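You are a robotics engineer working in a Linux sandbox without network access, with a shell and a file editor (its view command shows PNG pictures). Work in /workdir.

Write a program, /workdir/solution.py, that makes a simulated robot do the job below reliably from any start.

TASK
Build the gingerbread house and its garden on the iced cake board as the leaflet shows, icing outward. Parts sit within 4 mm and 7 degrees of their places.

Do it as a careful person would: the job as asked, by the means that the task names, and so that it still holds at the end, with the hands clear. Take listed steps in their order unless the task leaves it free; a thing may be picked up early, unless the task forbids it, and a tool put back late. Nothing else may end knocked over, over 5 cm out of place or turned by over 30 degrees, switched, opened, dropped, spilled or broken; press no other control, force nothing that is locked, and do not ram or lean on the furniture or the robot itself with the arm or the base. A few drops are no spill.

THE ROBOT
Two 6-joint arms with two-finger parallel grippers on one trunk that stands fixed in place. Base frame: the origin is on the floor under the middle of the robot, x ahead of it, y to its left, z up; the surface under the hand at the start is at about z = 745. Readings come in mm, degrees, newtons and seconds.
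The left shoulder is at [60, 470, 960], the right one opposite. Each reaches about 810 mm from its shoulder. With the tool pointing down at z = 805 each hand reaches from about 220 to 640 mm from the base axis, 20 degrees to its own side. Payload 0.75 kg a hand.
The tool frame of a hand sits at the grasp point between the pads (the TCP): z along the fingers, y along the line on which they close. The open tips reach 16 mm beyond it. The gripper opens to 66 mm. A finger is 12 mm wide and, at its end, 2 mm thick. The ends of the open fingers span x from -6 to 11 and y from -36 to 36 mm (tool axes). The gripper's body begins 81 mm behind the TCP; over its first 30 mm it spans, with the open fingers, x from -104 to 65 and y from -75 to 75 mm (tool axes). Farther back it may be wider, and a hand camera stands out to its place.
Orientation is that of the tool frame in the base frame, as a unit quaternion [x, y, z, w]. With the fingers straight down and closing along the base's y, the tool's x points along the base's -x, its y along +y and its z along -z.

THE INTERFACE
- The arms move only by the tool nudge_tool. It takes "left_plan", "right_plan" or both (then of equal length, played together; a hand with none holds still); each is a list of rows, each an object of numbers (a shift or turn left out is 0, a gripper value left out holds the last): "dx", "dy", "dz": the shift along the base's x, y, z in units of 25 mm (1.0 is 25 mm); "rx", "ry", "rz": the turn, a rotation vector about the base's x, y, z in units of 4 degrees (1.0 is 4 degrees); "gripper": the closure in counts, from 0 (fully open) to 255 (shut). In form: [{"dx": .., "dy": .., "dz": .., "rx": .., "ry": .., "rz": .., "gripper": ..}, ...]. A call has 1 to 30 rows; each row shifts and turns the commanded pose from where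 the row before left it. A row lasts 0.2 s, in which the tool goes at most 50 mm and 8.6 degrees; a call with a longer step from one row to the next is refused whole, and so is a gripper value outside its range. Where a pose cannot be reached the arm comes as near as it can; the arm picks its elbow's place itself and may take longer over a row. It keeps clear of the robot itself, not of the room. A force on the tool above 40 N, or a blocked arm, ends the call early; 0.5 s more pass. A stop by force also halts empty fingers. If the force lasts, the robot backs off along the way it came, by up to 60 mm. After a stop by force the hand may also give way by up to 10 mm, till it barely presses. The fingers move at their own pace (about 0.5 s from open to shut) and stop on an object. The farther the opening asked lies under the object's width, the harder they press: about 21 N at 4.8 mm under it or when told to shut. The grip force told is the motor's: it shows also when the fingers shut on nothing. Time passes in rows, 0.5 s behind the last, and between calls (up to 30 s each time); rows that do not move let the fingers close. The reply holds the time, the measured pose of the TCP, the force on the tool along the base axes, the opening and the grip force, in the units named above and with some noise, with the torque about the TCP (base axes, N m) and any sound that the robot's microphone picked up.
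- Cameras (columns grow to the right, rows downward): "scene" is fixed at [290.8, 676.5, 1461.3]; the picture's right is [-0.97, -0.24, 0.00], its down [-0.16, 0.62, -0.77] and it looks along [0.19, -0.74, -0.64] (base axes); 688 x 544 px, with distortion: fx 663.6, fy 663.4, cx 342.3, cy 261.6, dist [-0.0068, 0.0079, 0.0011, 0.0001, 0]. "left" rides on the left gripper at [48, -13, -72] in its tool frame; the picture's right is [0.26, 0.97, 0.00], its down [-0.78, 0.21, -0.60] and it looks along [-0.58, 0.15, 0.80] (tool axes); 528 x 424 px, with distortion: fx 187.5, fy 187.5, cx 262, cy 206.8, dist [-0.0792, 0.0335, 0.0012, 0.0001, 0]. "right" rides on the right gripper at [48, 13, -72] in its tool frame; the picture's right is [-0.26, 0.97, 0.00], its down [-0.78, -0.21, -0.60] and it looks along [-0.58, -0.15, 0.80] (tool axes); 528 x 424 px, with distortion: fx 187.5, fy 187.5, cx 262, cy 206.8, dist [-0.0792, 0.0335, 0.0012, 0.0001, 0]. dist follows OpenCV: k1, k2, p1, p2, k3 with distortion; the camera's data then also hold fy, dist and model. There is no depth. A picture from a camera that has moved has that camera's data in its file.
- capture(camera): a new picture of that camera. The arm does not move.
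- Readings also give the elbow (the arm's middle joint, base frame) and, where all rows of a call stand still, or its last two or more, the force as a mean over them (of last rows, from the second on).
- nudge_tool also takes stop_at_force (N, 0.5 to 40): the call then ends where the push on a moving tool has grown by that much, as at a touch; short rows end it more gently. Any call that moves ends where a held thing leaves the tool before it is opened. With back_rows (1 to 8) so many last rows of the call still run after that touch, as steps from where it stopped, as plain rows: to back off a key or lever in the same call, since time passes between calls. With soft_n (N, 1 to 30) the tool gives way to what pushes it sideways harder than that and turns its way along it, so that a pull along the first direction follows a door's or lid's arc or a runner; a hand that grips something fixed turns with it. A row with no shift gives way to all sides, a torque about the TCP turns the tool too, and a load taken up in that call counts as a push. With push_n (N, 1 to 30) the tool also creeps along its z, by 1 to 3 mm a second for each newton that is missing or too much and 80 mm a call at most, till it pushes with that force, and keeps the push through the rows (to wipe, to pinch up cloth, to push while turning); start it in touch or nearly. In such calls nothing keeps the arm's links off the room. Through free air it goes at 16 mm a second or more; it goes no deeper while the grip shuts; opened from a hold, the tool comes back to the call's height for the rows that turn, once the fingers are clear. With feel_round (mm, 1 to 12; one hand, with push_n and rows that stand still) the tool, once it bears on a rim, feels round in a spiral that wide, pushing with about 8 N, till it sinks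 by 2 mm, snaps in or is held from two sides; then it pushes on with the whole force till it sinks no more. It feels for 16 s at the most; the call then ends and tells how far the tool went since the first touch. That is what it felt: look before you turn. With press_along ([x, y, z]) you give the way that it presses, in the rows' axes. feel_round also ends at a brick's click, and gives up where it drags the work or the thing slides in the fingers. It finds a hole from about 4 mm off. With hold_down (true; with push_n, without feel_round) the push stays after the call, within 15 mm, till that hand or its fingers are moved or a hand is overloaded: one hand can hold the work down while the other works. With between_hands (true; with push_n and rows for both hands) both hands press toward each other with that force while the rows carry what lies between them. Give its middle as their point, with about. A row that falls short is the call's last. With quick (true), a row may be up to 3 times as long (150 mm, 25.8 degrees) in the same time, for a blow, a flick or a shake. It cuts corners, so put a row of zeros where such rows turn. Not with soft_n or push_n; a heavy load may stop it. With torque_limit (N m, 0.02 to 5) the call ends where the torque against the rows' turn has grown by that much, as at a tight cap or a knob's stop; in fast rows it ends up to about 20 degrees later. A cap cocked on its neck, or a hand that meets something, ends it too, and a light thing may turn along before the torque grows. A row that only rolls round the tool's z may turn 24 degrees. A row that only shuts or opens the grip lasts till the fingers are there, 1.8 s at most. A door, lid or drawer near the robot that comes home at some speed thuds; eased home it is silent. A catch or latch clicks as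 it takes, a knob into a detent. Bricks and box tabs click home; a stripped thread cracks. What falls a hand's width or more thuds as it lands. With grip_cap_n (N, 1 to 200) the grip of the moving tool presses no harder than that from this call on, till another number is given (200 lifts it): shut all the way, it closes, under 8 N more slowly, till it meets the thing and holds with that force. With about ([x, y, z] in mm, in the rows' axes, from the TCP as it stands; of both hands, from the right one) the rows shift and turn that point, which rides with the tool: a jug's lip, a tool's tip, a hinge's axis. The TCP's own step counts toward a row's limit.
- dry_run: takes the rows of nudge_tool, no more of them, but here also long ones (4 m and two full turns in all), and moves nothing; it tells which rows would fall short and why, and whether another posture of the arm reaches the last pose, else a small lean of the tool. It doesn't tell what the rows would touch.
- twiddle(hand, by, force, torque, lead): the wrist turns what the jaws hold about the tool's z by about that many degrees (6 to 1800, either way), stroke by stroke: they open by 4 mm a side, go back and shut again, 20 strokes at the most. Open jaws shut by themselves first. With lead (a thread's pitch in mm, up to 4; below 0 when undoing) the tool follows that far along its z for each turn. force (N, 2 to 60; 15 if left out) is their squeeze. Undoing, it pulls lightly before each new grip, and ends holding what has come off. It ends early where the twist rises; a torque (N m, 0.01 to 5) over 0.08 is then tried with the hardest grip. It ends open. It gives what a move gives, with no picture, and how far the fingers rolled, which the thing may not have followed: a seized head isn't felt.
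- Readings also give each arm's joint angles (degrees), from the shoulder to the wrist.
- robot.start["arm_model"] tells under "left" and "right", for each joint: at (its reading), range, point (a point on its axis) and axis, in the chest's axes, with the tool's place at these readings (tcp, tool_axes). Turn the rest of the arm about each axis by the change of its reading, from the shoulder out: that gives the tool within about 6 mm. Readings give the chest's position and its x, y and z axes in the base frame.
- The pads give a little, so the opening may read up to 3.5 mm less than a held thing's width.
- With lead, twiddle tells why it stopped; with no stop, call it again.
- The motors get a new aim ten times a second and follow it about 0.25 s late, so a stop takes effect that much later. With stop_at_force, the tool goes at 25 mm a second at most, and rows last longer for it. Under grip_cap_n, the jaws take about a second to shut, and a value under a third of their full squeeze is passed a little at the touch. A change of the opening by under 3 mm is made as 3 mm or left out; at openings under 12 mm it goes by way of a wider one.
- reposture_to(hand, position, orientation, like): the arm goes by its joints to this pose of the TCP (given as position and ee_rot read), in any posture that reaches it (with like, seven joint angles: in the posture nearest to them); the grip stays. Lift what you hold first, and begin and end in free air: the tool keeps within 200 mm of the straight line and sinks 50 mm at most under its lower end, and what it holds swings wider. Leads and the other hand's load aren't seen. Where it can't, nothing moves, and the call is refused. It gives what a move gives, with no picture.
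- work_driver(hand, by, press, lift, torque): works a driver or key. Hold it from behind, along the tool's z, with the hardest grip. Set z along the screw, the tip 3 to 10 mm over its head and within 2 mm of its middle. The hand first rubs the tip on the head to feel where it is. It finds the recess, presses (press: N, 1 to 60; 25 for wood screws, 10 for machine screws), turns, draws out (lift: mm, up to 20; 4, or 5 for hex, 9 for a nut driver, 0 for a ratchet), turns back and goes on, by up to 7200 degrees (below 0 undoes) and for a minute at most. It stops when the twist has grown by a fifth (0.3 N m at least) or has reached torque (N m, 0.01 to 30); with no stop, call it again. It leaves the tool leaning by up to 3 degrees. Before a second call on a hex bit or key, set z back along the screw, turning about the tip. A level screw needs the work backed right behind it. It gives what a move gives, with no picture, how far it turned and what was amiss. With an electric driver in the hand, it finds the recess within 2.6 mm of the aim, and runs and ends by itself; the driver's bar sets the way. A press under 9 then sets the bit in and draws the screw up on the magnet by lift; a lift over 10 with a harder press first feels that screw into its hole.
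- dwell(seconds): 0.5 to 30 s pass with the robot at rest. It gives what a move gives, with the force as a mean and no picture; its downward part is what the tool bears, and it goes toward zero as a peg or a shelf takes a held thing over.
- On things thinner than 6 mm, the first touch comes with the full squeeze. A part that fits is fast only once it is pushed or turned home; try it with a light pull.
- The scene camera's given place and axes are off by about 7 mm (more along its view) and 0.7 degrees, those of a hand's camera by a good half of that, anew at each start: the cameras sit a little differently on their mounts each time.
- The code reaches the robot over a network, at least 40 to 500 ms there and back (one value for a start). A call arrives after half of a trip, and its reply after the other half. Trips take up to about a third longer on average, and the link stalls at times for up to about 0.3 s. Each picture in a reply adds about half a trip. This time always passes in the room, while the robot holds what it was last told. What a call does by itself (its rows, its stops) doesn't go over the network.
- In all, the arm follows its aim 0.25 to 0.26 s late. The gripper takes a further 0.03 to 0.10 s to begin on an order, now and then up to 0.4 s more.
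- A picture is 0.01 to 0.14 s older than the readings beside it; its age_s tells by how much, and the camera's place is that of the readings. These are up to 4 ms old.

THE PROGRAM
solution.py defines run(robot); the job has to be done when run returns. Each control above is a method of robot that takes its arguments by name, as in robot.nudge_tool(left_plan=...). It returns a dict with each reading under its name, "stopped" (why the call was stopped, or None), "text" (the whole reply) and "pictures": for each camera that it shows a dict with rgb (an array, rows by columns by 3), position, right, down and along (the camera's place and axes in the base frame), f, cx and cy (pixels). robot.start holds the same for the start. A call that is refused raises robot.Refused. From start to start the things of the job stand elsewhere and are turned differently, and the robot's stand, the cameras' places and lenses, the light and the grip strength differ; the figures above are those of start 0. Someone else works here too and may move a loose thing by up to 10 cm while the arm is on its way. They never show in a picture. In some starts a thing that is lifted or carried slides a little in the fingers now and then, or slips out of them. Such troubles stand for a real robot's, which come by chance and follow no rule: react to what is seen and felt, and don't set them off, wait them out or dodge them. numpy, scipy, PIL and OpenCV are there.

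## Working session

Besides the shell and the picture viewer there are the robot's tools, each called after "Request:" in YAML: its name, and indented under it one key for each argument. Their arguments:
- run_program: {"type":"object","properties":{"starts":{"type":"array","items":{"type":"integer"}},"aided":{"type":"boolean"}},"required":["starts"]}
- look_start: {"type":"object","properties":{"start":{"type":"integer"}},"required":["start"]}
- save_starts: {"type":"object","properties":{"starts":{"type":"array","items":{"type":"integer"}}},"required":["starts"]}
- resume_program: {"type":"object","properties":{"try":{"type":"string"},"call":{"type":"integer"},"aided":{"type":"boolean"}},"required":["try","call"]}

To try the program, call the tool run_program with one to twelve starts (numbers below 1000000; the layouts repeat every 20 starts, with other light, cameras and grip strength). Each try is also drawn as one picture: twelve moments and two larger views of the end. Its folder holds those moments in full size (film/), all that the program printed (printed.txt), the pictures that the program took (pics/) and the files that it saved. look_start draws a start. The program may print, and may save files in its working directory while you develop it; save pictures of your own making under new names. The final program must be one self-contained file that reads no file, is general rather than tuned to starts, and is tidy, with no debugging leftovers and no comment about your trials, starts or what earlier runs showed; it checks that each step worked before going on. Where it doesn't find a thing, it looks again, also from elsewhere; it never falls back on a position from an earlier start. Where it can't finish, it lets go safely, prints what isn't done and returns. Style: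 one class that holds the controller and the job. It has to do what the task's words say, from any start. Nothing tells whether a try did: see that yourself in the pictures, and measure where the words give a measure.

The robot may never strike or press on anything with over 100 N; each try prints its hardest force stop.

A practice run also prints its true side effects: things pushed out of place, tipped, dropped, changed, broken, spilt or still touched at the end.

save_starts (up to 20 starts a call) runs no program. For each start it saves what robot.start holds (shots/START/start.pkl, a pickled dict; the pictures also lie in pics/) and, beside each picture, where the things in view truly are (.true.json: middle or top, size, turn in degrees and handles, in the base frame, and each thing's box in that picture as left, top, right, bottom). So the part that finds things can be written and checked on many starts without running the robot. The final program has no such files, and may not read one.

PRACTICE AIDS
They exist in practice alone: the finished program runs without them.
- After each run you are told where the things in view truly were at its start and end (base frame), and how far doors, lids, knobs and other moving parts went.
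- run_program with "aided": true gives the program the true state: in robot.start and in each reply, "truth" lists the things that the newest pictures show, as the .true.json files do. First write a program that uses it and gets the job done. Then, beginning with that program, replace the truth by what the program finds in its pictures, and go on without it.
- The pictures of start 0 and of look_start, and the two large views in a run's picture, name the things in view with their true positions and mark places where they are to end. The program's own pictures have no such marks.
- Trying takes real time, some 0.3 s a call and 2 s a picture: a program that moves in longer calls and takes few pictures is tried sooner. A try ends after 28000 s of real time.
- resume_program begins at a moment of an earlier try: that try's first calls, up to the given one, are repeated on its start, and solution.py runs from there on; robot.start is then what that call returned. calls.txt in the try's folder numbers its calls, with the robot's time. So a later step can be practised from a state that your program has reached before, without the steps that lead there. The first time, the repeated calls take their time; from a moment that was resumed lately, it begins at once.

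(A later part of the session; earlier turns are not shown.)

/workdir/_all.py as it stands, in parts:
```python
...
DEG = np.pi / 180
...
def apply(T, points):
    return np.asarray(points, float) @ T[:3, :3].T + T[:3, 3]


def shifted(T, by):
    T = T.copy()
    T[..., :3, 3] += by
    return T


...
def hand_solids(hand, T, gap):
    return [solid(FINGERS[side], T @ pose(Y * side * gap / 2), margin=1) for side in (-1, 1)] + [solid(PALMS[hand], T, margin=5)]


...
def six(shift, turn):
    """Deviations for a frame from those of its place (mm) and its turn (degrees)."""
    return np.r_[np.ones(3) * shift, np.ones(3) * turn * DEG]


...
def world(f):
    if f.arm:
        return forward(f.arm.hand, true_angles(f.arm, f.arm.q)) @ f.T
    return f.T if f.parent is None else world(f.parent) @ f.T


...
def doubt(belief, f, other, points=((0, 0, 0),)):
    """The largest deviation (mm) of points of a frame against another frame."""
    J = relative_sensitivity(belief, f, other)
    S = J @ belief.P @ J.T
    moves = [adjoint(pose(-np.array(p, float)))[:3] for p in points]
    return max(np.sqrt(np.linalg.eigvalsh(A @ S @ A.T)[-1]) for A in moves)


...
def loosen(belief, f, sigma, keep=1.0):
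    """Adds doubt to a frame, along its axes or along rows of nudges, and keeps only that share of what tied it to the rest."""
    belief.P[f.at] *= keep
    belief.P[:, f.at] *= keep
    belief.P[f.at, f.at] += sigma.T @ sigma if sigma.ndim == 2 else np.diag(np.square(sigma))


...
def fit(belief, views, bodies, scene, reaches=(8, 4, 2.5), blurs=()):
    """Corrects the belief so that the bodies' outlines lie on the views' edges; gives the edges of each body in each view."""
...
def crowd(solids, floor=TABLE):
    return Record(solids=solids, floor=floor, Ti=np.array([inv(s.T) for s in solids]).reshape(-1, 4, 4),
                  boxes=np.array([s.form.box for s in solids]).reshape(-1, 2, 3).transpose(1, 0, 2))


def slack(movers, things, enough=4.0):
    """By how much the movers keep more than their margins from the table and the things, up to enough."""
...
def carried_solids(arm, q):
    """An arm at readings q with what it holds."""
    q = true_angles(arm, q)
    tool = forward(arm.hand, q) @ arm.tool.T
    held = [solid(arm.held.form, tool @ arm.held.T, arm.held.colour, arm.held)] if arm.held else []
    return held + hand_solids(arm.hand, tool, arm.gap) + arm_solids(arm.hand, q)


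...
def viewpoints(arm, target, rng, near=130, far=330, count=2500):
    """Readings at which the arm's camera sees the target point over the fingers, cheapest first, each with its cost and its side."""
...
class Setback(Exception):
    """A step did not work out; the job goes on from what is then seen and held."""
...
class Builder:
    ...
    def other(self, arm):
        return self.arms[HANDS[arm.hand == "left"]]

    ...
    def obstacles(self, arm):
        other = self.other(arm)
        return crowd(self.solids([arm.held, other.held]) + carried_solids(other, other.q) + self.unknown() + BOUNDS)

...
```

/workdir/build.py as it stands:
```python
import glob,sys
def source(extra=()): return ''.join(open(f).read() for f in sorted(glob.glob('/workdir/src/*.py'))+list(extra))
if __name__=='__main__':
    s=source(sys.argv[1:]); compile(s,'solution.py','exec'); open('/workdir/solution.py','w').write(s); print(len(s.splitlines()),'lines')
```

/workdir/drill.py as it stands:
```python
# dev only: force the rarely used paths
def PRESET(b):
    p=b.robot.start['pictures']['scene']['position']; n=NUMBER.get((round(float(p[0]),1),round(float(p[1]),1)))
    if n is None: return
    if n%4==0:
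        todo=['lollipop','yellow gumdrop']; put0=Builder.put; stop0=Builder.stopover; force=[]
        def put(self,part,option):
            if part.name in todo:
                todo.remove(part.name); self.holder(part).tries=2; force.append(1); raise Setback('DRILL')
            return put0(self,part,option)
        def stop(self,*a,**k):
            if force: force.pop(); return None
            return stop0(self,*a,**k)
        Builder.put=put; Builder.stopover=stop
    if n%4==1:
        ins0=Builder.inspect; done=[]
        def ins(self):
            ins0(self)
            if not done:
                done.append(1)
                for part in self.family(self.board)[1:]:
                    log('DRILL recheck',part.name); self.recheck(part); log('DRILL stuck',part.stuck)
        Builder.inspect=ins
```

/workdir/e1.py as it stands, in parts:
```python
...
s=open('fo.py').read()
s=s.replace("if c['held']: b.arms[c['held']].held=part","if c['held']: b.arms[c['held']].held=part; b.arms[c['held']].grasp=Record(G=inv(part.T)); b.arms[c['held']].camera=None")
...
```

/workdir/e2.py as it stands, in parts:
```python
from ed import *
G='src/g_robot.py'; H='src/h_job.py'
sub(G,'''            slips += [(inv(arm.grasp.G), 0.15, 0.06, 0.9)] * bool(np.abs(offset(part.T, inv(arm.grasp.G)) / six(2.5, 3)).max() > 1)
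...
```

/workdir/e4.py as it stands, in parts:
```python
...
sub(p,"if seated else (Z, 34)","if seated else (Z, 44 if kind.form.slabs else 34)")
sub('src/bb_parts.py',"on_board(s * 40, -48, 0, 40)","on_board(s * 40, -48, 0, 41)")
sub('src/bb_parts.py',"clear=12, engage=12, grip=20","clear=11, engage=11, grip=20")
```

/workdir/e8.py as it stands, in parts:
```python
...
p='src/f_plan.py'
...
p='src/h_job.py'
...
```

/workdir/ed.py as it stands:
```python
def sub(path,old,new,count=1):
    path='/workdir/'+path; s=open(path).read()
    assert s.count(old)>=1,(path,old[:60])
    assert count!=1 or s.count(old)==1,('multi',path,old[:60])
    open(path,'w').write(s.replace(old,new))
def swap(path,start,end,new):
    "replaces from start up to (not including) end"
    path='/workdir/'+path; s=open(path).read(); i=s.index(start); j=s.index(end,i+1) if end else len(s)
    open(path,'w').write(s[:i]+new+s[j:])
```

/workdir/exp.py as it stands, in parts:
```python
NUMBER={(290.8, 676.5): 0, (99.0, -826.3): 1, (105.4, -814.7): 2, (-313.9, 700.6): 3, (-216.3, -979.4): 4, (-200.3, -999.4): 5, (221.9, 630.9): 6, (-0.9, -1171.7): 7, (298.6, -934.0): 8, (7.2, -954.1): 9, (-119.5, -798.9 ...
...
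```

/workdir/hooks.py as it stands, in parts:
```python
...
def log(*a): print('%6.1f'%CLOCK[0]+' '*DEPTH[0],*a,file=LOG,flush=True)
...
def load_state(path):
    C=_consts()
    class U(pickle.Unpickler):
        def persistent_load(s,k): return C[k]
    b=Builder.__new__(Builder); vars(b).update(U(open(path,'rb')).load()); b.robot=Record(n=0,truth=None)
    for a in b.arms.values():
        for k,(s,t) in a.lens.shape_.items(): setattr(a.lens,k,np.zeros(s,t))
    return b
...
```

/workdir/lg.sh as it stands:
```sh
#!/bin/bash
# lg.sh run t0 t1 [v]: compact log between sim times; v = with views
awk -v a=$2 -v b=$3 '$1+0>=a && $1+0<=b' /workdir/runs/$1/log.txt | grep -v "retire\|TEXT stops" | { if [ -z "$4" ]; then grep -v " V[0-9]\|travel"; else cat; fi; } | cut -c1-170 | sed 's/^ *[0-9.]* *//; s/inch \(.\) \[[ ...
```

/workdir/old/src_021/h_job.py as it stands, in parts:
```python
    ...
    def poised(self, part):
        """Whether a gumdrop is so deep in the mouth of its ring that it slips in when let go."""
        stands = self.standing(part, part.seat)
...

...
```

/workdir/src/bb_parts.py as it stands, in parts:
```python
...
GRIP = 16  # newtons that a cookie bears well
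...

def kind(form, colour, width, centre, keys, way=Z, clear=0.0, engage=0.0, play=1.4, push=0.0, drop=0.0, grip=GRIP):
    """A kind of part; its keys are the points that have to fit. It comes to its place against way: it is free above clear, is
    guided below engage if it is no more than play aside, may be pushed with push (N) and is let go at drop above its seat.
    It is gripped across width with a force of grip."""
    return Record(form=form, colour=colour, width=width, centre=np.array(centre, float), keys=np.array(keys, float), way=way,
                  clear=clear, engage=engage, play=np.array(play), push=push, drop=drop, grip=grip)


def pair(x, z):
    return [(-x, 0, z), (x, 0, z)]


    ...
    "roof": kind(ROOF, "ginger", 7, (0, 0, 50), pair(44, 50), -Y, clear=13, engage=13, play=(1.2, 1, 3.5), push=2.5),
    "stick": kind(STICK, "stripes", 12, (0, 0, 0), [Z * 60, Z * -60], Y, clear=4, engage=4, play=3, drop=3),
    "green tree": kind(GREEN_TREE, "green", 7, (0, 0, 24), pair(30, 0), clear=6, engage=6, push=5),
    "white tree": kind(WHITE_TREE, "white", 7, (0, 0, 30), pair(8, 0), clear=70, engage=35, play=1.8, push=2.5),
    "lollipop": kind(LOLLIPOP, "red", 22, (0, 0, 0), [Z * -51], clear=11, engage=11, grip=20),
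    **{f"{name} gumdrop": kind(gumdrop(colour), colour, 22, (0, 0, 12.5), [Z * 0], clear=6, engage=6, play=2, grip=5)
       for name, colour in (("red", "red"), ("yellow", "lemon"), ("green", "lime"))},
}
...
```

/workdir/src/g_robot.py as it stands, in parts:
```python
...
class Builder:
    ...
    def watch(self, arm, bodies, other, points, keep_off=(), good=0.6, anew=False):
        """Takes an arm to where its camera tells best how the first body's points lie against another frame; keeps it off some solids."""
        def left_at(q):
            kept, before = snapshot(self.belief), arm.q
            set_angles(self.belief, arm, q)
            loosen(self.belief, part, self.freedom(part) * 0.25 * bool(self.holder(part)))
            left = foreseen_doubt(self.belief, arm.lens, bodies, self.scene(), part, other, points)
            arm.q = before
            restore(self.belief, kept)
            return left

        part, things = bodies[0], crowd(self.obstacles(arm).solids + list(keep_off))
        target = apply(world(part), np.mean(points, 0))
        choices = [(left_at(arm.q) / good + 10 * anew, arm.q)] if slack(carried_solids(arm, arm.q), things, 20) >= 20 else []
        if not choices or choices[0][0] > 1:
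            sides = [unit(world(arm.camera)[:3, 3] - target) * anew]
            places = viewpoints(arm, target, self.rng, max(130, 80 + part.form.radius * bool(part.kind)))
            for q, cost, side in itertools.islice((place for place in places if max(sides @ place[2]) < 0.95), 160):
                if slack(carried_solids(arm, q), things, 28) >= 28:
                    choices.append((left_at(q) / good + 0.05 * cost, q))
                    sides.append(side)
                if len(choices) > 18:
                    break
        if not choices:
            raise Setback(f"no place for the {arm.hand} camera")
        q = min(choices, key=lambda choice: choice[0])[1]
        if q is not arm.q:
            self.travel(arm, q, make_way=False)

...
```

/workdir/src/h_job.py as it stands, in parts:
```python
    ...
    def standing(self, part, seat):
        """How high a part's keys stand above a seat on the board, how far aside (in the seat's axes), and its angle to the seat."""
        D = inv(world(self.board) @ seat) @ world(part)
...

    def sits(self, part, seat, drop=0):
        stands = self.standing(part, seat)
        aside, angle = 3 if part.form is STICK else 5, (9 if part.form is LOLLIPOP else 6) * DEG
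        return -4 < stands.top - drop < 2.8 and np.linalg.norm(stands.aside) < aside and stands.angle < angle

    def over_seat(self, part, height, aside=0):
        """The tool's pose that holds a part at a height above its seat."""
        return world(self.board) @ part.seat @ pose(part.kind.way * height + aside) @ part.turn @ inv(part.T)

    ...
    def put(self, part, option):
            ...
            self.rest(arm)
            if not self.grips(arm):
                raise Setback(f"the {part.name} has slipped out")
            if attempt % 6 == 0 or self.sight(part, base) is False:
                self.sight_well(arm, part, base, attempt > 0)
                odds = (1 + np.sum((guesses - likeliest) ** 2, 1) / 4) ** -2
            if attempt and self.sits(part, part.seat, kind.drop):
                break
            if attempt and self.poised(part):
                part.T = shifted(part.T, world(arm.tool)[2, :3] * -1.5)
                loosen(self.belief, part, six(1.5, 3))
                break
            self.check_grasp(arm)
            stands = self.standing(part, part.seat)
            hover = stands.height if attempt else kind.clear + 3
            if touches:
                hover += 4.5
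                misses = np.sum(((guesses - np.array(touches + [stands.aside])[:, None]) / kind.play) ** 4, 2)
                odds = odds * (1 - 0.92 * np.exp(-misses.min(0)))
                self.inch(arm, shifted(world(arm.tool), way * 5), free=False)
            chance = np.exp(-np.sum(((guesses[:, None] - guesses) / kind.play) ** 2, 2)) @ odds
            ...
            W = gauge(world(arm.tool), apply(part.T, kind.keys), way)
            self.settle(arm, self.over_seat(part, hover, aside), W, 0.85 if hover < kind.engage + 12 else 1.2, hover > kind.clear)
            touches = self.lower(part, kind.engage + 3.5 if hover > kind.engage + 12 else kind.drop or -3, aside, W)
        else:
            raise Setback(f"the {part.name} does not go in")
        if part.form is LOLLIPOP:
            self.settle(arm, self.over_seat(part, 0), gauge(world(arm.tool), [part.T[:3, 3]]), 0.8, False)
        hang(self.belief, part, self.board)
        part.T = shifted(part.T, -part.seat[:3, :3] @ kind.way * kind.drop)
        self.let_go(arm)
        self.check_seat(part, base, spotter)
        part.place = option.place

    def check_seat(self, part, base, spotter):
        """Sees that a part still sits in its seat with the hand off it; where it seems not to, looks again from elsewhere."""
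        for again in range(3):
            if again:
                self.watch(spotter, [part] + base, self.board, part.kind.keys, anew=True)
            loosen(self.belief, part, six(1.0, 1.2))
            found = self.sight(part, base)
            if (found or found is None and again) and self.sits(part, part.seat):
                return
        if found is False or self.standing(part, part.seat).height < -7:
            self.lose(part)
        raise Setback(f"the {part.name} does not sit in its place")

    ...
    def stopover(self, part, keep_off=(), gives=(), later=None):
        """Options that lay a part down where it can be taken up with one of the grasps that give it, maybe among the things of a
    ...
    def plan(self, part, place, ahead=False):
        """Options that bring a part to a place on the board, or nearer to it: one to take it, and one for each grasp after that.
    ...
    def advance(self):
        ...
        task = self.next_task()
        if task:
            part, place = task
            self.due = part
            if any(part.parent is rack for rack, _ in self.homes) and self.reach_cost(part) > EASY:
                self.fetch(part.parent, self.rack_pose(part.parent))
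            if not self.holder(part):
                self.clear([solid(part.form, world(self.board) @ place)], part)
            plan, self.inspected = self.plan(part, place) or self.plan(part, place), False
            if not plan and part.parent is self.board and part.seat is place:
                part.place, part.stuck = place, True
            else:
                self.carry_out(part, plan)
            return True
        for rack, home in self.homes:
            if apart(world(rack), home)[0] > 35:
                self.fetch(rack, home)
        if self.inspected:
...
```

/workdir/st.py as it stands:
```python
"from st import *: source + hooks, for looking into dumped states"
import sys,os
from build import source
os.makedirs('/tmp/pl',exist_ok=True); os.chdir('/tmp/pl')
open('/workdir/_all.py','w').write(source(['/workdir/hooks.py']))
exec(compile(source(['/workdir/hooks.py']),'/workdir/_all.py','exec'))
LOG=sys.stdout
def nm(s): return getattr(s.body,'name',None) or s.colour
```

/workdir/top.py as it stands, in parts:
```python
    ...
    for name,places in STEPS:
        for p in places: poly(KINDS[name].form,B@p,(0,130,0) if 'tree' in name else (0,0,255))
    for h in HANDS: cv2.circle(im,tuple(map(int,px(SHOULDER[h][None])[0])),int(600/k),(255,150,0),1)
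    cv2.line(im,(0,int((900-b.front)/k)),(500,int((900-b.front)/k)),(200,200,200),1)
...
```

```bash
cd /workdir && ./lg.sh 021_start91 1250 1480 | cut -c1-400 | head -90
```

```text
gap r 0 -> 6.1 grip 15.5
gr 44.0 n5 [0.5 0.1 -0.2] 0.9deg; 
FOLLOW 24/26 moved 0.6 0.7deg
#935 put white tree right
FOLLOW 18/20 moved 0.2 0.2deg
#939 watch left
FOLLOW 36/45 moved 0.3 0.0deg
S h 92.9 top 92.9 (-0.6 1.5) ang 0.4 doubt 0.6 ERR [-1.6 0.5 0.6]
gr 19.9 n3 [1.4 -1.4 0.5] 0.4deg; gr 2.0 n1 [0.1 -0.2 -0.8] 0.2deg; h68.4 (0.4 -0.0); h64.2 (-0.8 -0.6); h56.3 (-0.0 -0.1); h48.5 (-0.1 -0.1); h40.9 (0.1 0.0); h38.5 (-1.1 0.0); 
FOLLOW 31/37 moved 0.4 0.6deg
S h 39.3 top 39.5 (-0.7 0.1) ang 1.1 doubt 0.6 ERR [-0.9 0.2 1. ]
h37.0 (1.4 0.7); h36.4 (1.4 1.3); h35.9P (0.0 1.2); 
FOLLOW 30/37 moved 0.1 0.5deg
S h 36.4 top 36.4 (-0.2 1.3) ang 0.7 doubt 0.6 ERR [-1. 0.5 1.1]
h39.2 (-1.6 0.1); gr 2.4 n1 [-0. 0.7 -0.4] 0.4deg; h37.2 (0.4 -0.9); h36.9 (0.5 -0.6); h35.9P (-0.7 0.5); 
FOLLOW 34/36 moved 0.4 0.5deg
S h 36.4 top 36.5 (-0.4 0.7) ang 0.7 doubt 0.6 ERR [-0.8 0.8 1.1]
h39.9 (-1.3 0.5); gr 2.6 n1 [-0.7 0.8 -0.4] 0.1deg; gr 1.2 n1 [-1. 0. 0.1] 0.3deg; gr 1.0 n1 [0.1 -0.2 -0.3] 0.2deg; h37.4 (0.0 -1.9); h36.4 (-0.0 -0.5); h35.9P (-1.9 0.5); 
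FOLLOW 34/36 moved 0.2 0.1deg
S h 36.5 top 36.5 (-1.6 0.9) ang 0.6 doubt 0.6 ERR [-1.5 0.6 1.2]
h39.8 (-2.0 0.5); gr 2.9 n1 [-0. 0.5 1.9] 0.1deg; h41.7 (-0.1 -2.1); h40.6P (-1.1 -1.4); 
FOLLOW 30/36 moved 0.3 0.1deg
S h 40.5 top 40.5 (-1.8 -1.3) ang 0.5 doubt 0.6 ERR [-0.8 1. 1.2]
h44.2 (-3.4 -0.8); gr 6.3 n2 [-1.3 0.2 -0.9] 0.5deg; gr 1.6 n1 [-0.1 -0.1 -0.5] 0.2deg; h41.6 (6.1 -1.4); h40.8 (5.3 -1.2); h40.1P (3.6 -1.3); 
#1000 watch left
FOLLOW 33/38 moved 0.3 0.9deg
S h 41.6 top 41.7 (3.8 -0.7) ang 1.1 doubt 0.6 ERR [-1.8 0.5 1.3]
h46.5 (2.9 -0.4); gr 2.4 n1 [-0.9 0.2 0.2] 0.3deg; gr 0.9 n1 [-0.7 -0.3 -1.4] 0.3deg; h38.5 (0.3 1.1); h37.5 (1.4 2.8); h36.2P (-1.9 3.3); 
FOLLOW 35/39 moved 0.2 0.4deg
S h 36.4 top 36.5 (-1.6 3.1) ang 0.6 doubt 0.6 ERR [-0.9 1.2 1.1]
h39.2 (-2.3 2.5); gr 3.9 n1 [-0.6 0.8 -0.1] 0.3deg; gr 1.0 n1 [0.3 -0.5 0.1] 0.3deg; h37.2 (1.1 -0.7); h36.2 (1.3 1.5); h35.1P (-0.6 1.5); 
FOLLOW 30/37 moved 0.3 0.1deg
S h 35.9 top 35.9 (-0.1 1.6) ang 0.7 doubt 0.6 ERR [-1.1 1.3 1.6]
h39.0 (-1.3 1.7); gr 3.1 n1 [-0.2 -0.9 -0.5] 0.1deg; h36.0 (0.9 -2.3); h36.1 (1.7 -0.2); h35.5P (1.3 -1.0); 
FOLLOW 34/39 moved 0.0 0.2deg
S h 35.1 top 35.1 (0.1 -1.9) ang 0.5 doubt 0.6 ERR [-1.5 1.2 1.8]
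h38.9 (-1.1 -0.8); h35.6 (-1.1 0.1); h33.9 (-1.3 -0.6); h33.5 (-0.0 0.4); h31.2P (-1.7 -1.8); h30.9 (0.1 -1.6); h28.7P (-2.4 -2.0); h26.7 (-2.1 -1.5); h26.5 (-1.5 -1.0); h25.8P (-2.3 -1.7); 
FOLLOW 28/32 moved 0.2 0.5deg
S h 26.0 top 26.1 (-1.7 -1.9) ang 0.5 doubt 0.6 ERR [-1.8 1.5 1.7]
h29.4 (-3.1 -1.9); gr 3.7 n1 [-1.1 -1.3 -0.1] 0.2deg; gr 1.7 n1 [-0.2 -0.5 -0.5] 0.1deg; h27.6 (1.3 0.5); h27.2 (2.0 1.4); h25.0P (-0.6 0.1); h24.9 (1.0 0.5); h23.4P (-0.6 0.4); h23.1 (0.0 0.6); h23.1P (0.3 0.4); 
FOLLOW 28/32 moved 0.1 0.3deg
S h 23.5 top 23.5 (0.3 0.5) ang 0.7 doubt 0.6 ERR [-1.7 1. 1.2]
h28.0 (-0.4 1.0); gr 1.1 n1 [0.7 -0.2 0.7] 0.2deg; h24.5 (0.0 -0.3); h23.4 (1.3 1.1); h22.7P (0.3 1.4); 
SETBACK0 the white tree does not go in
PRINT Setback: the white tree does not go in.
gr 71.3 n8 [-1.2 -0. -1.6] 0.4deg; 
#1077 plan white tree [115. -20. 0.]
PLAN r@[10. 0. 32.] tilt 32 depth 23 l@[-14. 0. 13.] tilt 161 depth 24 r@[13. 0. 26.] tilt 23 depth 34 cost 5.8 
#1077 hand_over white tree left
FOLLOW 27/29 moved 0.1 0.3deg
gap l 16.0 -> 14.9 grip 0.0
FOLLOW 48/55 moved 0.3 0.4deg
gl 5.7 n2 [-0.4 -0.4 -0.3] 0.2deg; gl 38.1 n5 [0.2 0.2 -0.7] 0.2deg; 
gap l 0 -> 4.8 grip 14.5
gap r 16.0 -> 15.1 grip 0.0
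gr 39.2 n5 [0. 0.2 -0.2] 0.2deg; 
FOLLOW 42/51 moved 1.4 1.0deg
#1106 hand_over white tree right
FOLLOW 30/32 moved 0.2 0.3deg
FOLLOW 47/57 moved 0.1 0.2deg
gr 6.3 n2 [-0.3 0.3 -0.8] 0.1deg; gr 47.5 n6 [-0.8 0.5 -0.5] 0.1deg; 
gap r 0 -> 4.8 grip 15.0
gap l 16.0 -> 15.3 grip 0.1
gl 40.0 n5 [-0.4 -0.1 0.4] 0.2deg; 
FOLLOW 47/57 moved 1.1 0.5deg
#1134 put white tree right
```

```bash
cd /workdir && cat > e9.py <<'EOF'
from ed import *
H='src/h_job.py'; B='src/bb_parts.py'
swap(H,'''    def sits(self, part, seat, drop=0):''','''    def over_seat(''','''    def sits(self, part, seat, drop=0):
        """Whether a part is in a seat, or so close over it that it drops in."""
        stands, (top, aside, angle) = self.standing(part, seat), part.kind.within
        return -4 < stands.top < top + drop and np.linalg.norm(stands.aside) < (part.kind.play if drop else aside) and stands.angle < angle * DEG

''')
sub(H,'''            if attempt and self.poised(part):
                part.T = shifted(part.T, world(arm.tool)[2, :3] * -1.5)
                loosen(self.belief, part, six(1.5, 3))
                break
''','')
sub(H,'''        part.T = shifted(part.T, -part.seat[:3, :3] @ kind.way * kind.drop)
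''','''        if kind.drop:
            part.T = shifted(part.T, -Z * (self.standing(part, part.seat).height - 0.5))
            loosen(self.belief, part, six(kind.drop / 4, 0))
''')
swap(B,'def kind(form','def pair(','''def kind(form, colour, width, centre, keys, way=Z, clear=0.0, engage=0.0, play=1.4, push=0.0, drop=0.0, grip=GRIP, within=(2.8, 5, 6)):
    """A kind of part; its keys are the points that have to fit. It comes to its place against way: it is free above clear, is
    guided below engage if it is no more than play aside, may be pushed with push (N) and is let go at drop above its seat.
    It is gripped across width with a force of grip. Seated, it is seen within so much above and aside, and so many degrees."""
    return Record(form=form, colour=colour, width=width, centre=np.array(centre, float), keys=np.array(keys, float), way=way,
                  clear=clear, engage=engage, play=np.array(play), push=push, drop=drop, grip=grip, within=within)


''')
sub(B,'play=3, drop=3),','play=3, drop=3, within=(2.8, 3, 6)),')
sub(B,'clear=11, engage=11, grip=20),','clear=11, engage=11, grip=20, within=(2.8, 5, 9)),')
sub(B,'''[Z * 0], clear=6, engage=6, play=2, grip=5)
       for name''','''[Z * 0], clear=6, engage=6, drop=5.5, grip=5,
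                               within=(1.4, 5, 6))
       for name''')
sub(H,'''            plan, self.inspected = self.plan(part, place) or self.plan(part, place), False
''','''            perched = part.name.endswith("gumdrop") and part.parent is self.board
            plan, self.inspected = perched and self.stopover(part) or self.plan(part, place) or self.plan(part, place), False
''')
EOF
python e9.py; ./lg.sh 021_start85 1195 1290 | cut -c1-200 | head -40;  ./lg.sh 021_start90 1190 1260 | cut -c1-200 | head -30; grep -n "def viewpoints" -A28 src/*.py | cut -d- -f3-
```

```text
gr 7.1 n2 [0.5 0.7 -1. ] 0.3deg; gr 66.1 n8 [-0.2 0. -0.7] 0.1deg; 
gap r 0 -> 5.6 grip 17.1
gr 44.0 n5 [0.4 -0.9 -0.5] 0.8deg; 
FOLLOW 13/15 moved 0.3 1.1deg
#864 put green tree right
FOLLOW 5/7 ->3 8/10 moved 0.1 0.8deg
#867 watch left
SETBACK1 no place for the left camera
PRINT Setback: no place for the left camera.
gr 0.6 n1 [0.1 0.2 0.2] 0.1deg; 
#868 plan green tree [115. -20. 0.]
PLAN held r@[1. 0. 23.] tilt 12 depth 53 cost 0.0 
#868 put green tree right
FOLLOW 8/10 moved 0.1 0.3deg
#871 watch left
SETBACK2 no place for the left camera
PRINT Setback: no place for the left camera.
gr 0.8 n1 [-0.3 0.6 0.3] 0.2deg; 
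#872 plan green tree [115. -20. 0.]
PLAN held r@[1. 0. 23.] tilt 12 depth 53 cost 3.0 
#872 put green tree right
FOLLOW 5/7 ->4 8/10 moved 0.2 0.3deg
#875 watch left
SETBACK3 no place for the left camera
PRINT Setback: no place for the left camera.
gr 0.5 n1 [-0.1 -0.1 0.4] 0.1deg; 
#876 plan green tree [115. -20. 0.]
(plan took 4.8s cpu)
PLAN r@[1. 0. 23.] tilt 13 depth 53 l@[-17. 0. 5.] tilt 132 depth 19 r@[-1. 0. 26.] tilt 9 depth 50 cost 5.8 
#876 hand_over green tree left
FOLLOW 16/18 moved 0.1 0.3deg
FOLLOW 36/43 moved 0.3 0.8deg
gl 6.7 n2 [0.2 -0.6 0.4] 0.3deg; gl 33.6 n4 [0.3 0.8 0. ] 0.3deg; 
gap l 0 -> 4.7 grip 15.5
gap r 16.0 -> 15.7 grip 0.2
gr 69.0 n8 [-0.7 -0.1 0.2] 0.3deg; 
FOLLOW 43/52 moved 0.7 0.7deg
#906 hand_over green tree right
FOLLOW 28/30 moved 0.2 0.8deg
gap r 0 -> 6.0 grip 15.7
gr 44.0 n5 [-0.2 -0.5 -1.5] 0.2deg; 
FOLLOW 6/7 moved 0.7 0.7deg
#881 put green tree right
FOLLOW 19/21 moved 0.2 0.5deg
#887 watch left
SETBACK0 no place for the left camera
PRINT Setback: no place for the left camera.
gr 3.4 n1 [-0.2 0.3 -0.2] 0.3deg; 
#889 plan green tree [115. -20. 0.]
PLAN held r@[-8. 0. 50.] tilt 33 depth 30 cost 0.9 
#889 put green tree right
FOLLOW 21/22 moved 0.8 2.1deg
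#892 watch left
SETBACK1 no place for the left camera
PRINT Setback: no place for the left camera.
gr 0.3 n1 [0.1 0.3 0.5] 0.1deg; 
#893 plan green tree [115. -20. 0.]
PLAN held r@[-8. 0. 50.] tilt 31 depth 30 cost 4.1 
#893 put green tree right
FOLLOW 19/21 moved 0.1 0.5deg
#896 watch left
SETBACK2 no place for the left camera
PRINT Setback: no place for the left camera.
gr 0.5 n1 [-0.1 0.6 0.5] 0.2deg; 
#897 plan green tree [115. -20. 0.]
PLAN r@[-9. 0. 50.] tilt 31 depth 30 l@[-3. 0. 7.] tilt 76 depth 32 r@[14. 0. 34.] tilt 20 depth 30 cost 6.9 
#897 hand_over green tree left
FOLLOW 15/18 moved 0.2 0.1deg
FOLLOW 39/43 moved 0.3 0.2deg
src/fb_route.py:69:def viewpoints(arm, target, rng, near=130, far=330, count=2500):
    """Readings at which the arm's camera sees the target point over the fingers, cheapest first, each with its cost and its side."""
    azimuth, rise, roll, tip, swing = DEG * rng.uniform((-180, 15, -180, 12, -30), (180, 80, 180, 38, 30), (count, 5)).T
    reach = rng.uniform(near, far, count)
    out = np.c_[np.cos(azimuth) * np.cos(rise), np.sin(azimuth) * np.cos(rise), np.sin(rise)]
    cameras = poses(target + out * reach[:, None], unit(np.cross(Z, out)), -out)
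    cameras[:, :3, :3] = cameras[:, :3, :3] @ Rotation.from_euler("ZYX", np.c_[roll, swing, -tip]).as_matrix()
    tools = cameras @ inv(arm.camera.T)
    q = inverse(arm.hand, tools) - arm.errors[:6]
    cost = strain(arm, tools) + reach / 150 + 0.25 * np.abs(q - arm.q) @ [1, 1, 1, 1, 1, 0.7]
    return [(q[k], cost[k], out[k]) for k in np.argsort(cost) if np.isfinite(cost[k])]


def in_sight(view, scene, points, margin=2):
    sight = points - view.T[:3, 3]
    return inside(view, project(view, points), margin) & (first_hit(view, scene, unit(sight))[0] > np.linalg.norm(sight, axis=1) - 12)


def clearness(view, scene, points):
    """How well a view shows each of some points, from 0 to 1."""
    return in_sight(view, scene, points, 14) * np.clip(2 - np.linalg.norm(points - view.T[:3, 3], axis=1) / view.K[0, 0] / 1.6, 0, 1)


def foreseen_doubt(belief, view, bodies, scene, f, other, points):
    """The doubt that would be left between two frames after a picture from the view."""
    groups, kept = edge_groups([view], bodies, scene, 7), belief.P
    if groups:
        for edges in groups:
            edges.found, edges.merit = edges.uv, np.ones(len(edges.uv))
```

```bash
cd /workdir && cat > t63.py <<'EOF'
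from st import *
import time
for path in ('021_start85/sb1','021_start90/sb0','021_start81/sb2','021_start84/sb1'):
    b=load_state('/workdir/runs/%s.pkl'%path)
    arm=next(a for a in b.arms.values() if a.held); part=arm.held; sp=b.other(arm)
    way_in=[s for rise in (0, part.kind.clear) for s in hand_solids(arm.hand, b.over_seat(part, rise), 30)]
    things=crowd(b.obstacles(sp).solids+way_in); target=apply(world(part),part.kind.keys.mean(0))
    print(path,part.name,target,'now',slack(carried_solids(sp,sp.q),things,30),sp.q/DEG)
    for far in (330,450):
        P=viewpoints(sp,target,b.rng,130,far); t=time.time()
        S=[slack(carried_solids(sp,q),things,28) for q,c,s in P]
        print('  far',far,len(P),'free',[k for k,s in enumerate(S) if s>=28][:12],sum(s>=28 for s in S),sum(s>=18 for s in S),'%.1fs'%(time.time()-t))
EOF
python t63.py
```

```text
021_start85/sb1 green tree [326.8  51.1 786. ] now 17.813528942378156 [-35.8  50.7  47.    4.6  81.1 -58.4]
  far 330 1398 free [251, 282, 292, 396, 469, 525, 543, 550, 582, 584, 593, 630] 229 294 3.4s
  far 450 1205 free [185, 295, 316, 325, 331, 337, 341, 377, 388, 400, 413, 422] 464 528 2.0s
021_start90/sb0 green tree [289.  110.6 787.4] now 19.666516700457578 [-35.6  52.1  43.6  -4.6  85.  -40.3]
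  far 330 1665 free [165, 188, 235, 238, 308, 323, 364, 440, 466, 524, 535, 539] 221 295 4.7s
  far 450 1481 free [195, 208, 248, 267, 316, 344, 354, 382, 388, 413, 418, 449] 455 539 2.5s
021_start81/sb2 green tree [271.8  96.6 786. ] now 19.111325371448597 [-40.3  48.1  51.7   4.7  75.2 -42.4]
  far 330 1631 free [269, 355, 368, 432, 449, 510, 525, 534, 542, 548, 552, 585] 211 301 2.6s
  far 450 1457 free [217, 232, 236, 246, 247, 301, 343, 355, 356, 385, 411, 442] 466 536 2.1s
021_start84/sb1 green tree [363.2 -41.  787.4] now 14.294174986676266 [-20.   18.3 124.6 -65.   38.9 -58. ]
  far 330 1007 free [156, 158, 188, 197, 200, 204, 235, 244, 268, 270, 294, 299] 167 236 1.8s
  far 450 928 free [87, 101, 159, 164, 166, 184, 185, 186, 199, 202, 229, 230] 403 446 1.3s
```

```bash
cd /workdir && cat > e9.py <<'EOF'
from ed import *
sub('src/g_robot.py','''in itertools.islice((place for place in places if max(sides @ place[2]) < 0.95), 160):
                if slack(''','''in places:
                if max(sides @ side) < 0.95 and slack(''')
EOF
python e9.py; ./lg.sh 021_start87 520 560 v| cut -c1-200 | head -16; echo ======; ./lg.sh 021_start88 1325 1350 v | cut -c1-200 | head -16;echo ======; ./lg.sh 021_start88 1455 1500 v | cut -c1-260 | head -14; echo ======; ./lg.sh 021_start88 1870 1915 v | cut -c1-260 | head -14; echo ======;  ./lg.sh 021_start80 712 760 v | cut -c1-260 | head -14; echo =====; ./lg.sh 021_start84 690 740 | cut -c1-200 | head -14
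```

```text
gl 44.0 n5 [-1.3 -0.5 -1.5] 0.2deg; V79 l panel rac 55/61 1.1; roof 49/66 1.2; V80 s panel rac 70/72 0.3; roof 12/13 0.5; 
FOLLOW 14/18 moved 1.3 1.1deg
#372 hand_over roof right
#372 travel left 
#372 travel right 
SETBACK0 no free way for the left arm
PRINT Setback: no free way for the left arm.
#374 plan roof [-73.9 32. 59.1]
PLAN l@[-13. -0. 51.] tilt 80 depth 55 r@[1. 0. 77.] tilt 50 depth 38 cost 3.3 
#374 hand_over roof right
#374 travel left 
V81 l ; V82 s ; 
FOLLOW 23/32 ->3 26/32 moved 0.2 0.4deg
#377 watch right
#377 travel right 
V83 r ; V84 l ; V85 s ; 
======
gl 44.0 n5 [-0.9 1.1 -1.5] 0.5deg; V171 l panel rac 129/151 0.4; V172 s panel rac 81/84 0.1; 
FOLLOW 20/30 ->2 27/31 moved 2.9 1.8deg
#880 hand_over roof right
#880 travel left 
#880 travel right 
SETBACK4 no free way for the left arm
PRINT Setback: no free way for the left arm.
#881 plan roof [73.9 32. 59.1]
PLAN l@[-1. -1. 81.] tilt 31 depth 37 r@[60. 0. 52.] tilt 55 depth 29 cost 4.7 
#881 hand_over roof right
#881 travel left 
V173 l ; V174 s ; 
FOLLOW 24/32 moved 0.2 0.1deg
#884 watch right
#884 travel right 
======
gr 44.9 n5 [-0. 0.7 -0.2] 0.2deg; V192 l board 153/201 0.2; wall 21/23 0.6; roof 56/56 0.3; V193 r board 113/155 0.4; wall 15/15 0.5; window ga 65/69 1.5; roof 4/16! 0.4; V194 s board 126/150 0.0; roof 27/27 0.1; 
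FOLLOW 62/67 moved 0.2 0.6deg
S h -1.0 top -0.8 (-2.7 -0.1) ang 0.5 doubt 0.7 ERR [-0.4 0.6 -0.3]
#949 plan stick [0. 32. 134.]
PLAN r@[0. 1. 0.] tilt 14 depth 14 r@[0. 1. 0.] tilt 13 depth 14 cost 0.7 
#949 pick stick right
#949 travel right 21 True
gap r 21.0 -> 20.6 grip 0.1
V195 r stick 56/89! 0.6; candy boa 183/183 0.6; 
SETBACK5 the stick is not where it was
PRINT Setback: the stick is not where it was.
V196 s board 47/47 0.3; leaflet 146/146 0.3; panel rac 89/95 0.4; roof 9/10 0.3; tree rack 18/19 0.7; candy boa 63/73 0.6; lollipop 14/14 0.3; 
#954 travel left 
#955 travel right 
======
V281 r white tre 28/55! 0.5; tree rack 184/205 0.5; 
SETBACK6 the white tree is not where it was
PRINT Setback: the white tree is not where it was.
V282 s board 37/52 0.6; leaflet 117/119 0.6; panel rac 50/51 0.6; roof 27/28 0.5; tree rack 70/77 0.6; candy boa 72/81 0.9; stick 14/16 0.6; lollipop 13/14 0.7; 
#1235 travel left 
#1236 travel right 
V283 s board 49/70 0.0; leaflet 146/146 0.1; panel rac 90/93 0.1; wall 9/11 0.0; roof 31/32 0.0; tree rack 37/41 0.1; green tre 11/13 0.1; candy boa 22/22 0.2; sti; 
#1238 plan white tree [-115. -20. 0.]
PLAN r@[12. 0. 19.] tilt 11 depth 55 r@[12. 0. 19.] tilt 12 depth 55 cost 4.8 
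#1238 pick white tree right
#1238 travel right 16 True
V284 r white tre 37/50 1.6; tree rack 186/211 0.3; gr 5.4 n2 [-0.3 1.3 1.3] 1.2deg; 
======
V100 l roof 46/98! 2.1; panel rac 161/176 2.2; 
SETBACK1 the roof is not where it was
PRINT Setback: the roof is not where it was.
V101 s board 188/238 0.4; leaflet 188/190 0.6; panel rac 151/182 0.7; wall 20/20 0.4; door gabl 12/14 0.5; window ga 28/29 0.5; roof 27/29 0.6; tree rack 11/11 0.7; 
#390 travel left 
#392 travel right 
V102 s board 235/286 0.1; leaflet 190/190 0.2; panel rac 144/181 0.2; wall 23/24 0.1; wall 16/16 0.0; door gabl 28/30 0.1; window ga 39/40 0.1; roof 39/42 0.1; tre; 
#394 plan roof [-73.9 32. 59.1]
PLAN l@[-58. 0. 58.] tilt 46 depth 24 l@[-58. 0. 58.] tilt 61 depth 24 cost 5.2 
#394 pick roof left
#394 watch left
#394 travel left 
V103 l roof 78/91 1.5; panel rac 147/167 1.0; 
#397 travel left 16 True
=====
FOLLOW 50/57 moved 0.9 0.9deg
S h 34.5 top 34.8 (1.6 -0.7) ang 1.0 doubt 0.6 ERR [-0.8 1.6 0.1]
gl 18.6 n3 [-0.3 -0.7 -0.1] 0.7deg; h12.2 (-0.8 0.0); h7.1 (-0.6 -0.5); h3.3 (-0.2 -0.6); h0.0 (-0.1 -0.2); h-1.0 (-0.5 -0.4); 
FOLLOW 39/51 moved 0.3 0.7deg
S h -0.3 top -0.2 (-0.2 0.1) ang 0.5 doubt 0.6 ERR [-0.2 1.1 -0.4]
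gap l 16.0 -> 15.8 grip 0.1
gl 71.0 n8 [0.1 0.6 -0.6] 0.2deg; 
FOLLOW 69/75 moved 1.4 1.1deg
S h -1.5 top -1.5 (0.1 -0.5) ang 1.6 doubt 0.5 ERR [0.1 1.5 -0.3]
#506 plan roof [73.9 32. 59.1]
#506 plan roof [73.9 32. 59.1]
SETBACK0 no grasp brings the roof to its place
PRINT Setback: no grasp brings the roof to its place.
#506 plan roof [73.9 32. 59.1]
```

```bash
cd /workdir && python - <<'EOF'
s=open('drill.py').read()
s=s.replace("""n=NUMBER.get((round(float(p[0]),1),round(float(p[1]),1)))
    if n is None: return
""","""n=int(abs(p[0])*10)%4; n=int(os.environ.get('DRILL',n)); log('DRILL kind',n)
    if n==2:
        todo=['red gumdrop','yellow gumdrop']; cs0=Builder.check_seat
        def cs(self,part,*a):
            cs0(self,part,*a)
            if part.name in todo:
                todo.remove(part.name); part.T=shifted(part.T,Z*(2-self.standing(part,part.seat).top)); raise Setback('DRILL perched')
        Builder.check_seat=cs
""")
open('drill.py','w').write(s)
EOF
python build.py hooks.py exp.py drill.py; rm -rf old/src_022; cp -r src old/src_022
export OMP_NUM_THREADS=1; (DRILL=2 python fake.py 5 > /tmp/f3.txt 2>&1 &  DRILL=0 python fake.py 10 > /tmp/f11.txt 2>&1; wait); cat /tmp/f3.txt /tmp/f11.txt; grep -h "PRINT\|Error" /tmp/fake5/log.txt /tmp/fake10/log.txt | tr '\n' ';' | cut -c1-1500; awk '/put red gum/{p=1} /put yellow/{p=0} p' /tmp/fake5/log.txt | grep -v "retire\|travel\| V[0-9]\|FOLLOW" | cut -c1-110 | sed 's/^ *[0-9.]* *//' | head -50
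```

```text
2826 lines
The house and its garden are b | placed 16 setbacks 2 calls 1303 cpu 185
The house and its garden are b | placed 16 setbacks 2 calls 1435 cpu 240
1221.8 PRINT Setback: DRILL perched.;1401.0 PRINT Setback: DRILL perched.;1582.0 PRINT The house and its garden are built.;1172.8 PRINT Setback: DRILL.;1502.2 PRINT Setback: DRILL.;1733.1 PRINT The house and its garden are built.;
#1038 put red gumdrop left
#1042 watch right [red gumdrop,board,wall] board  [?,?,?]
SIGHT h 28.0 top 28.0 (-0.0 0.0) ang 0.0 doubt 0.7 
glide l 19.0 n3 miss [0.  0.1 0. ] 0.2deg F [0 0 0] gap 21.896500000000003
inch h 5.5 (-0.1 -0.1)
SIGHT h 5.5 top 5.5 (-0.1 -0.1) ang 0.2 doubt 0.8 
gap l 31.0 -> 30.896500000000003 grip 0
glide l 32.0 n4 miss [-0.2  0.1 -0. ] 0.3deg F [0 0 0] gap 30.896500000000003
SIGHT h 0.5 top 0.5 (-0.1 -0.1) ang 0.2 doubt 0.9 
SETBACK0 DRILL perched
PRINT Setback: DRILL perched.
PLAN l@[ 0. -0. 12.] tilt 0 depth 16 l@[ 0. -0. 12.] tilt 0 depth 16 cost 2.7 stopover at [311.2 -17.  
#1062 pick red gumdrop left
glide l 6.0 n2 miss [-0.  0.  0.] 0.0deg F [0 0 0] gap 30.896500000000003
glide l 30.0 n4 miss [-0.   0.1  0. ] 0.1deg F [0 0 0] gap 30.896500000000003
gap l 0 -> 21.896500000000003 grip 0
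glide l 34.0 n4 miss [-0.1  0.1  0. ] 0.1deg F [0 0 0] gap 21.896500000000003
#1079 set_down red gumdrop left
glide l 30.0 n4 miss [-0.   0.1  0. ] 0.1deg F [0 0 0] gap 21.896500000000003
inch l [307.5 -19.3 780.5] miss [0. 0. 0.] F [0 0 0] gap 21.896500000000003
gap l 31.0 -> 30.896500000000003 grip 0
glide l 32.0 n4 miss [-0.1  0.1  0. ] 0.1deg F [0 0 0] gap 30.896500000000003
#1096 plan red gumdrop [-70. -84.   0.]
PLAN l@[ 0.  0. 12.] tilt 0 depth 16 l@[ 0.  0. 12.] tilt 0 depth 16 cost 0.0 
#1096 pick red gumdrop left
glide l 6.0 n2 miss [-0.  0.  0.] 0.0deg F [0 0 0] gap 30.896500000000003
glide l 30.0 n4 miss [-0.  0.  0.] 0.1deg F [0 0 0] gap 30.896500000000003
gap l 0 -> 21.896500000000003 grip 0
glide l 34.0 n4 miss [-0.1  0.1  0. ] 0.1deg F [0 0 0] gap 21.896500000000003
#1111 put red gumdrop left
#1116 watch right [red gumdrop,board,wall] board  [?,?,?]
SIGHT h 28.0 top 28.0 (0.0 -0.0) ang 0.0 doubt 0.8 
glide l 19.0 n3 miss [-0.  0.  0.] 0.1deg F [0 0 0] gap 21.896500000000003
inch h 5.5 (0.0 -0.0)
SIGHT h 5.5 top 5.5 (0.0 -0.0) ang 0.0 doubt 0.7 
gap l 31.0 -> 30.896500000000003 grip 0
glide l 32.0 n4 miss [-0.1  0.1  0. ] 0.1deg F [0 0 0] gap 30.896500000000003
SIGHT h 0.5 top 0.5 (0.0 -0.0) ang 0.0 doubt 1.9 
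#1136 plan yellow gumdrop [  0. -84.   0.]
PLAN l@[-0. -0. 12.] tilt 25 depth 16 l@[-0. -0. 12.] tilt 25 depth 16 cost 2.6 
#1136 pick yellow gumdrop left
glide l 6.0 n2 miss [0.1 0.  0. ] 0.1deg F [0 0 0] gap 30.896500000000003
glide l 30.0 n4 miss [-0.   0.1 -0. ] 0.2deg F [0 0 0] gap 30.896500000000003
gap l 0 -> 21.896500000000003 grip 0
glide l 34.0 n4 miss [-0.1  0.2 -0. ] 0.4deg F [0 0 0] gap 21.896500000000003
```

```bash
cd /workdir && cat > e9.py <<'EOF'
from ed import *
sub('src/h_job.py','''            if (found or found is None and again) and self.sits(part, part.seat):
''','''            sure = found and doubt(self.belief, part, self.board, part.kind.keys) < 1.3
            if (sure or again and found is not False) and self.sits(part, part.seat):
''')
EOF
python e9.py; python build.py hooks.py exp.py drill.py; rm -rf old/src_022; cp -r src old/src_022
export OMP_NUM_THREADS=1; DRILL=1 python fake.py 7
```

```text
2827 lines
The house and its garden are b | placed 16 setbacks 1 calls 1061 cpu 156
```

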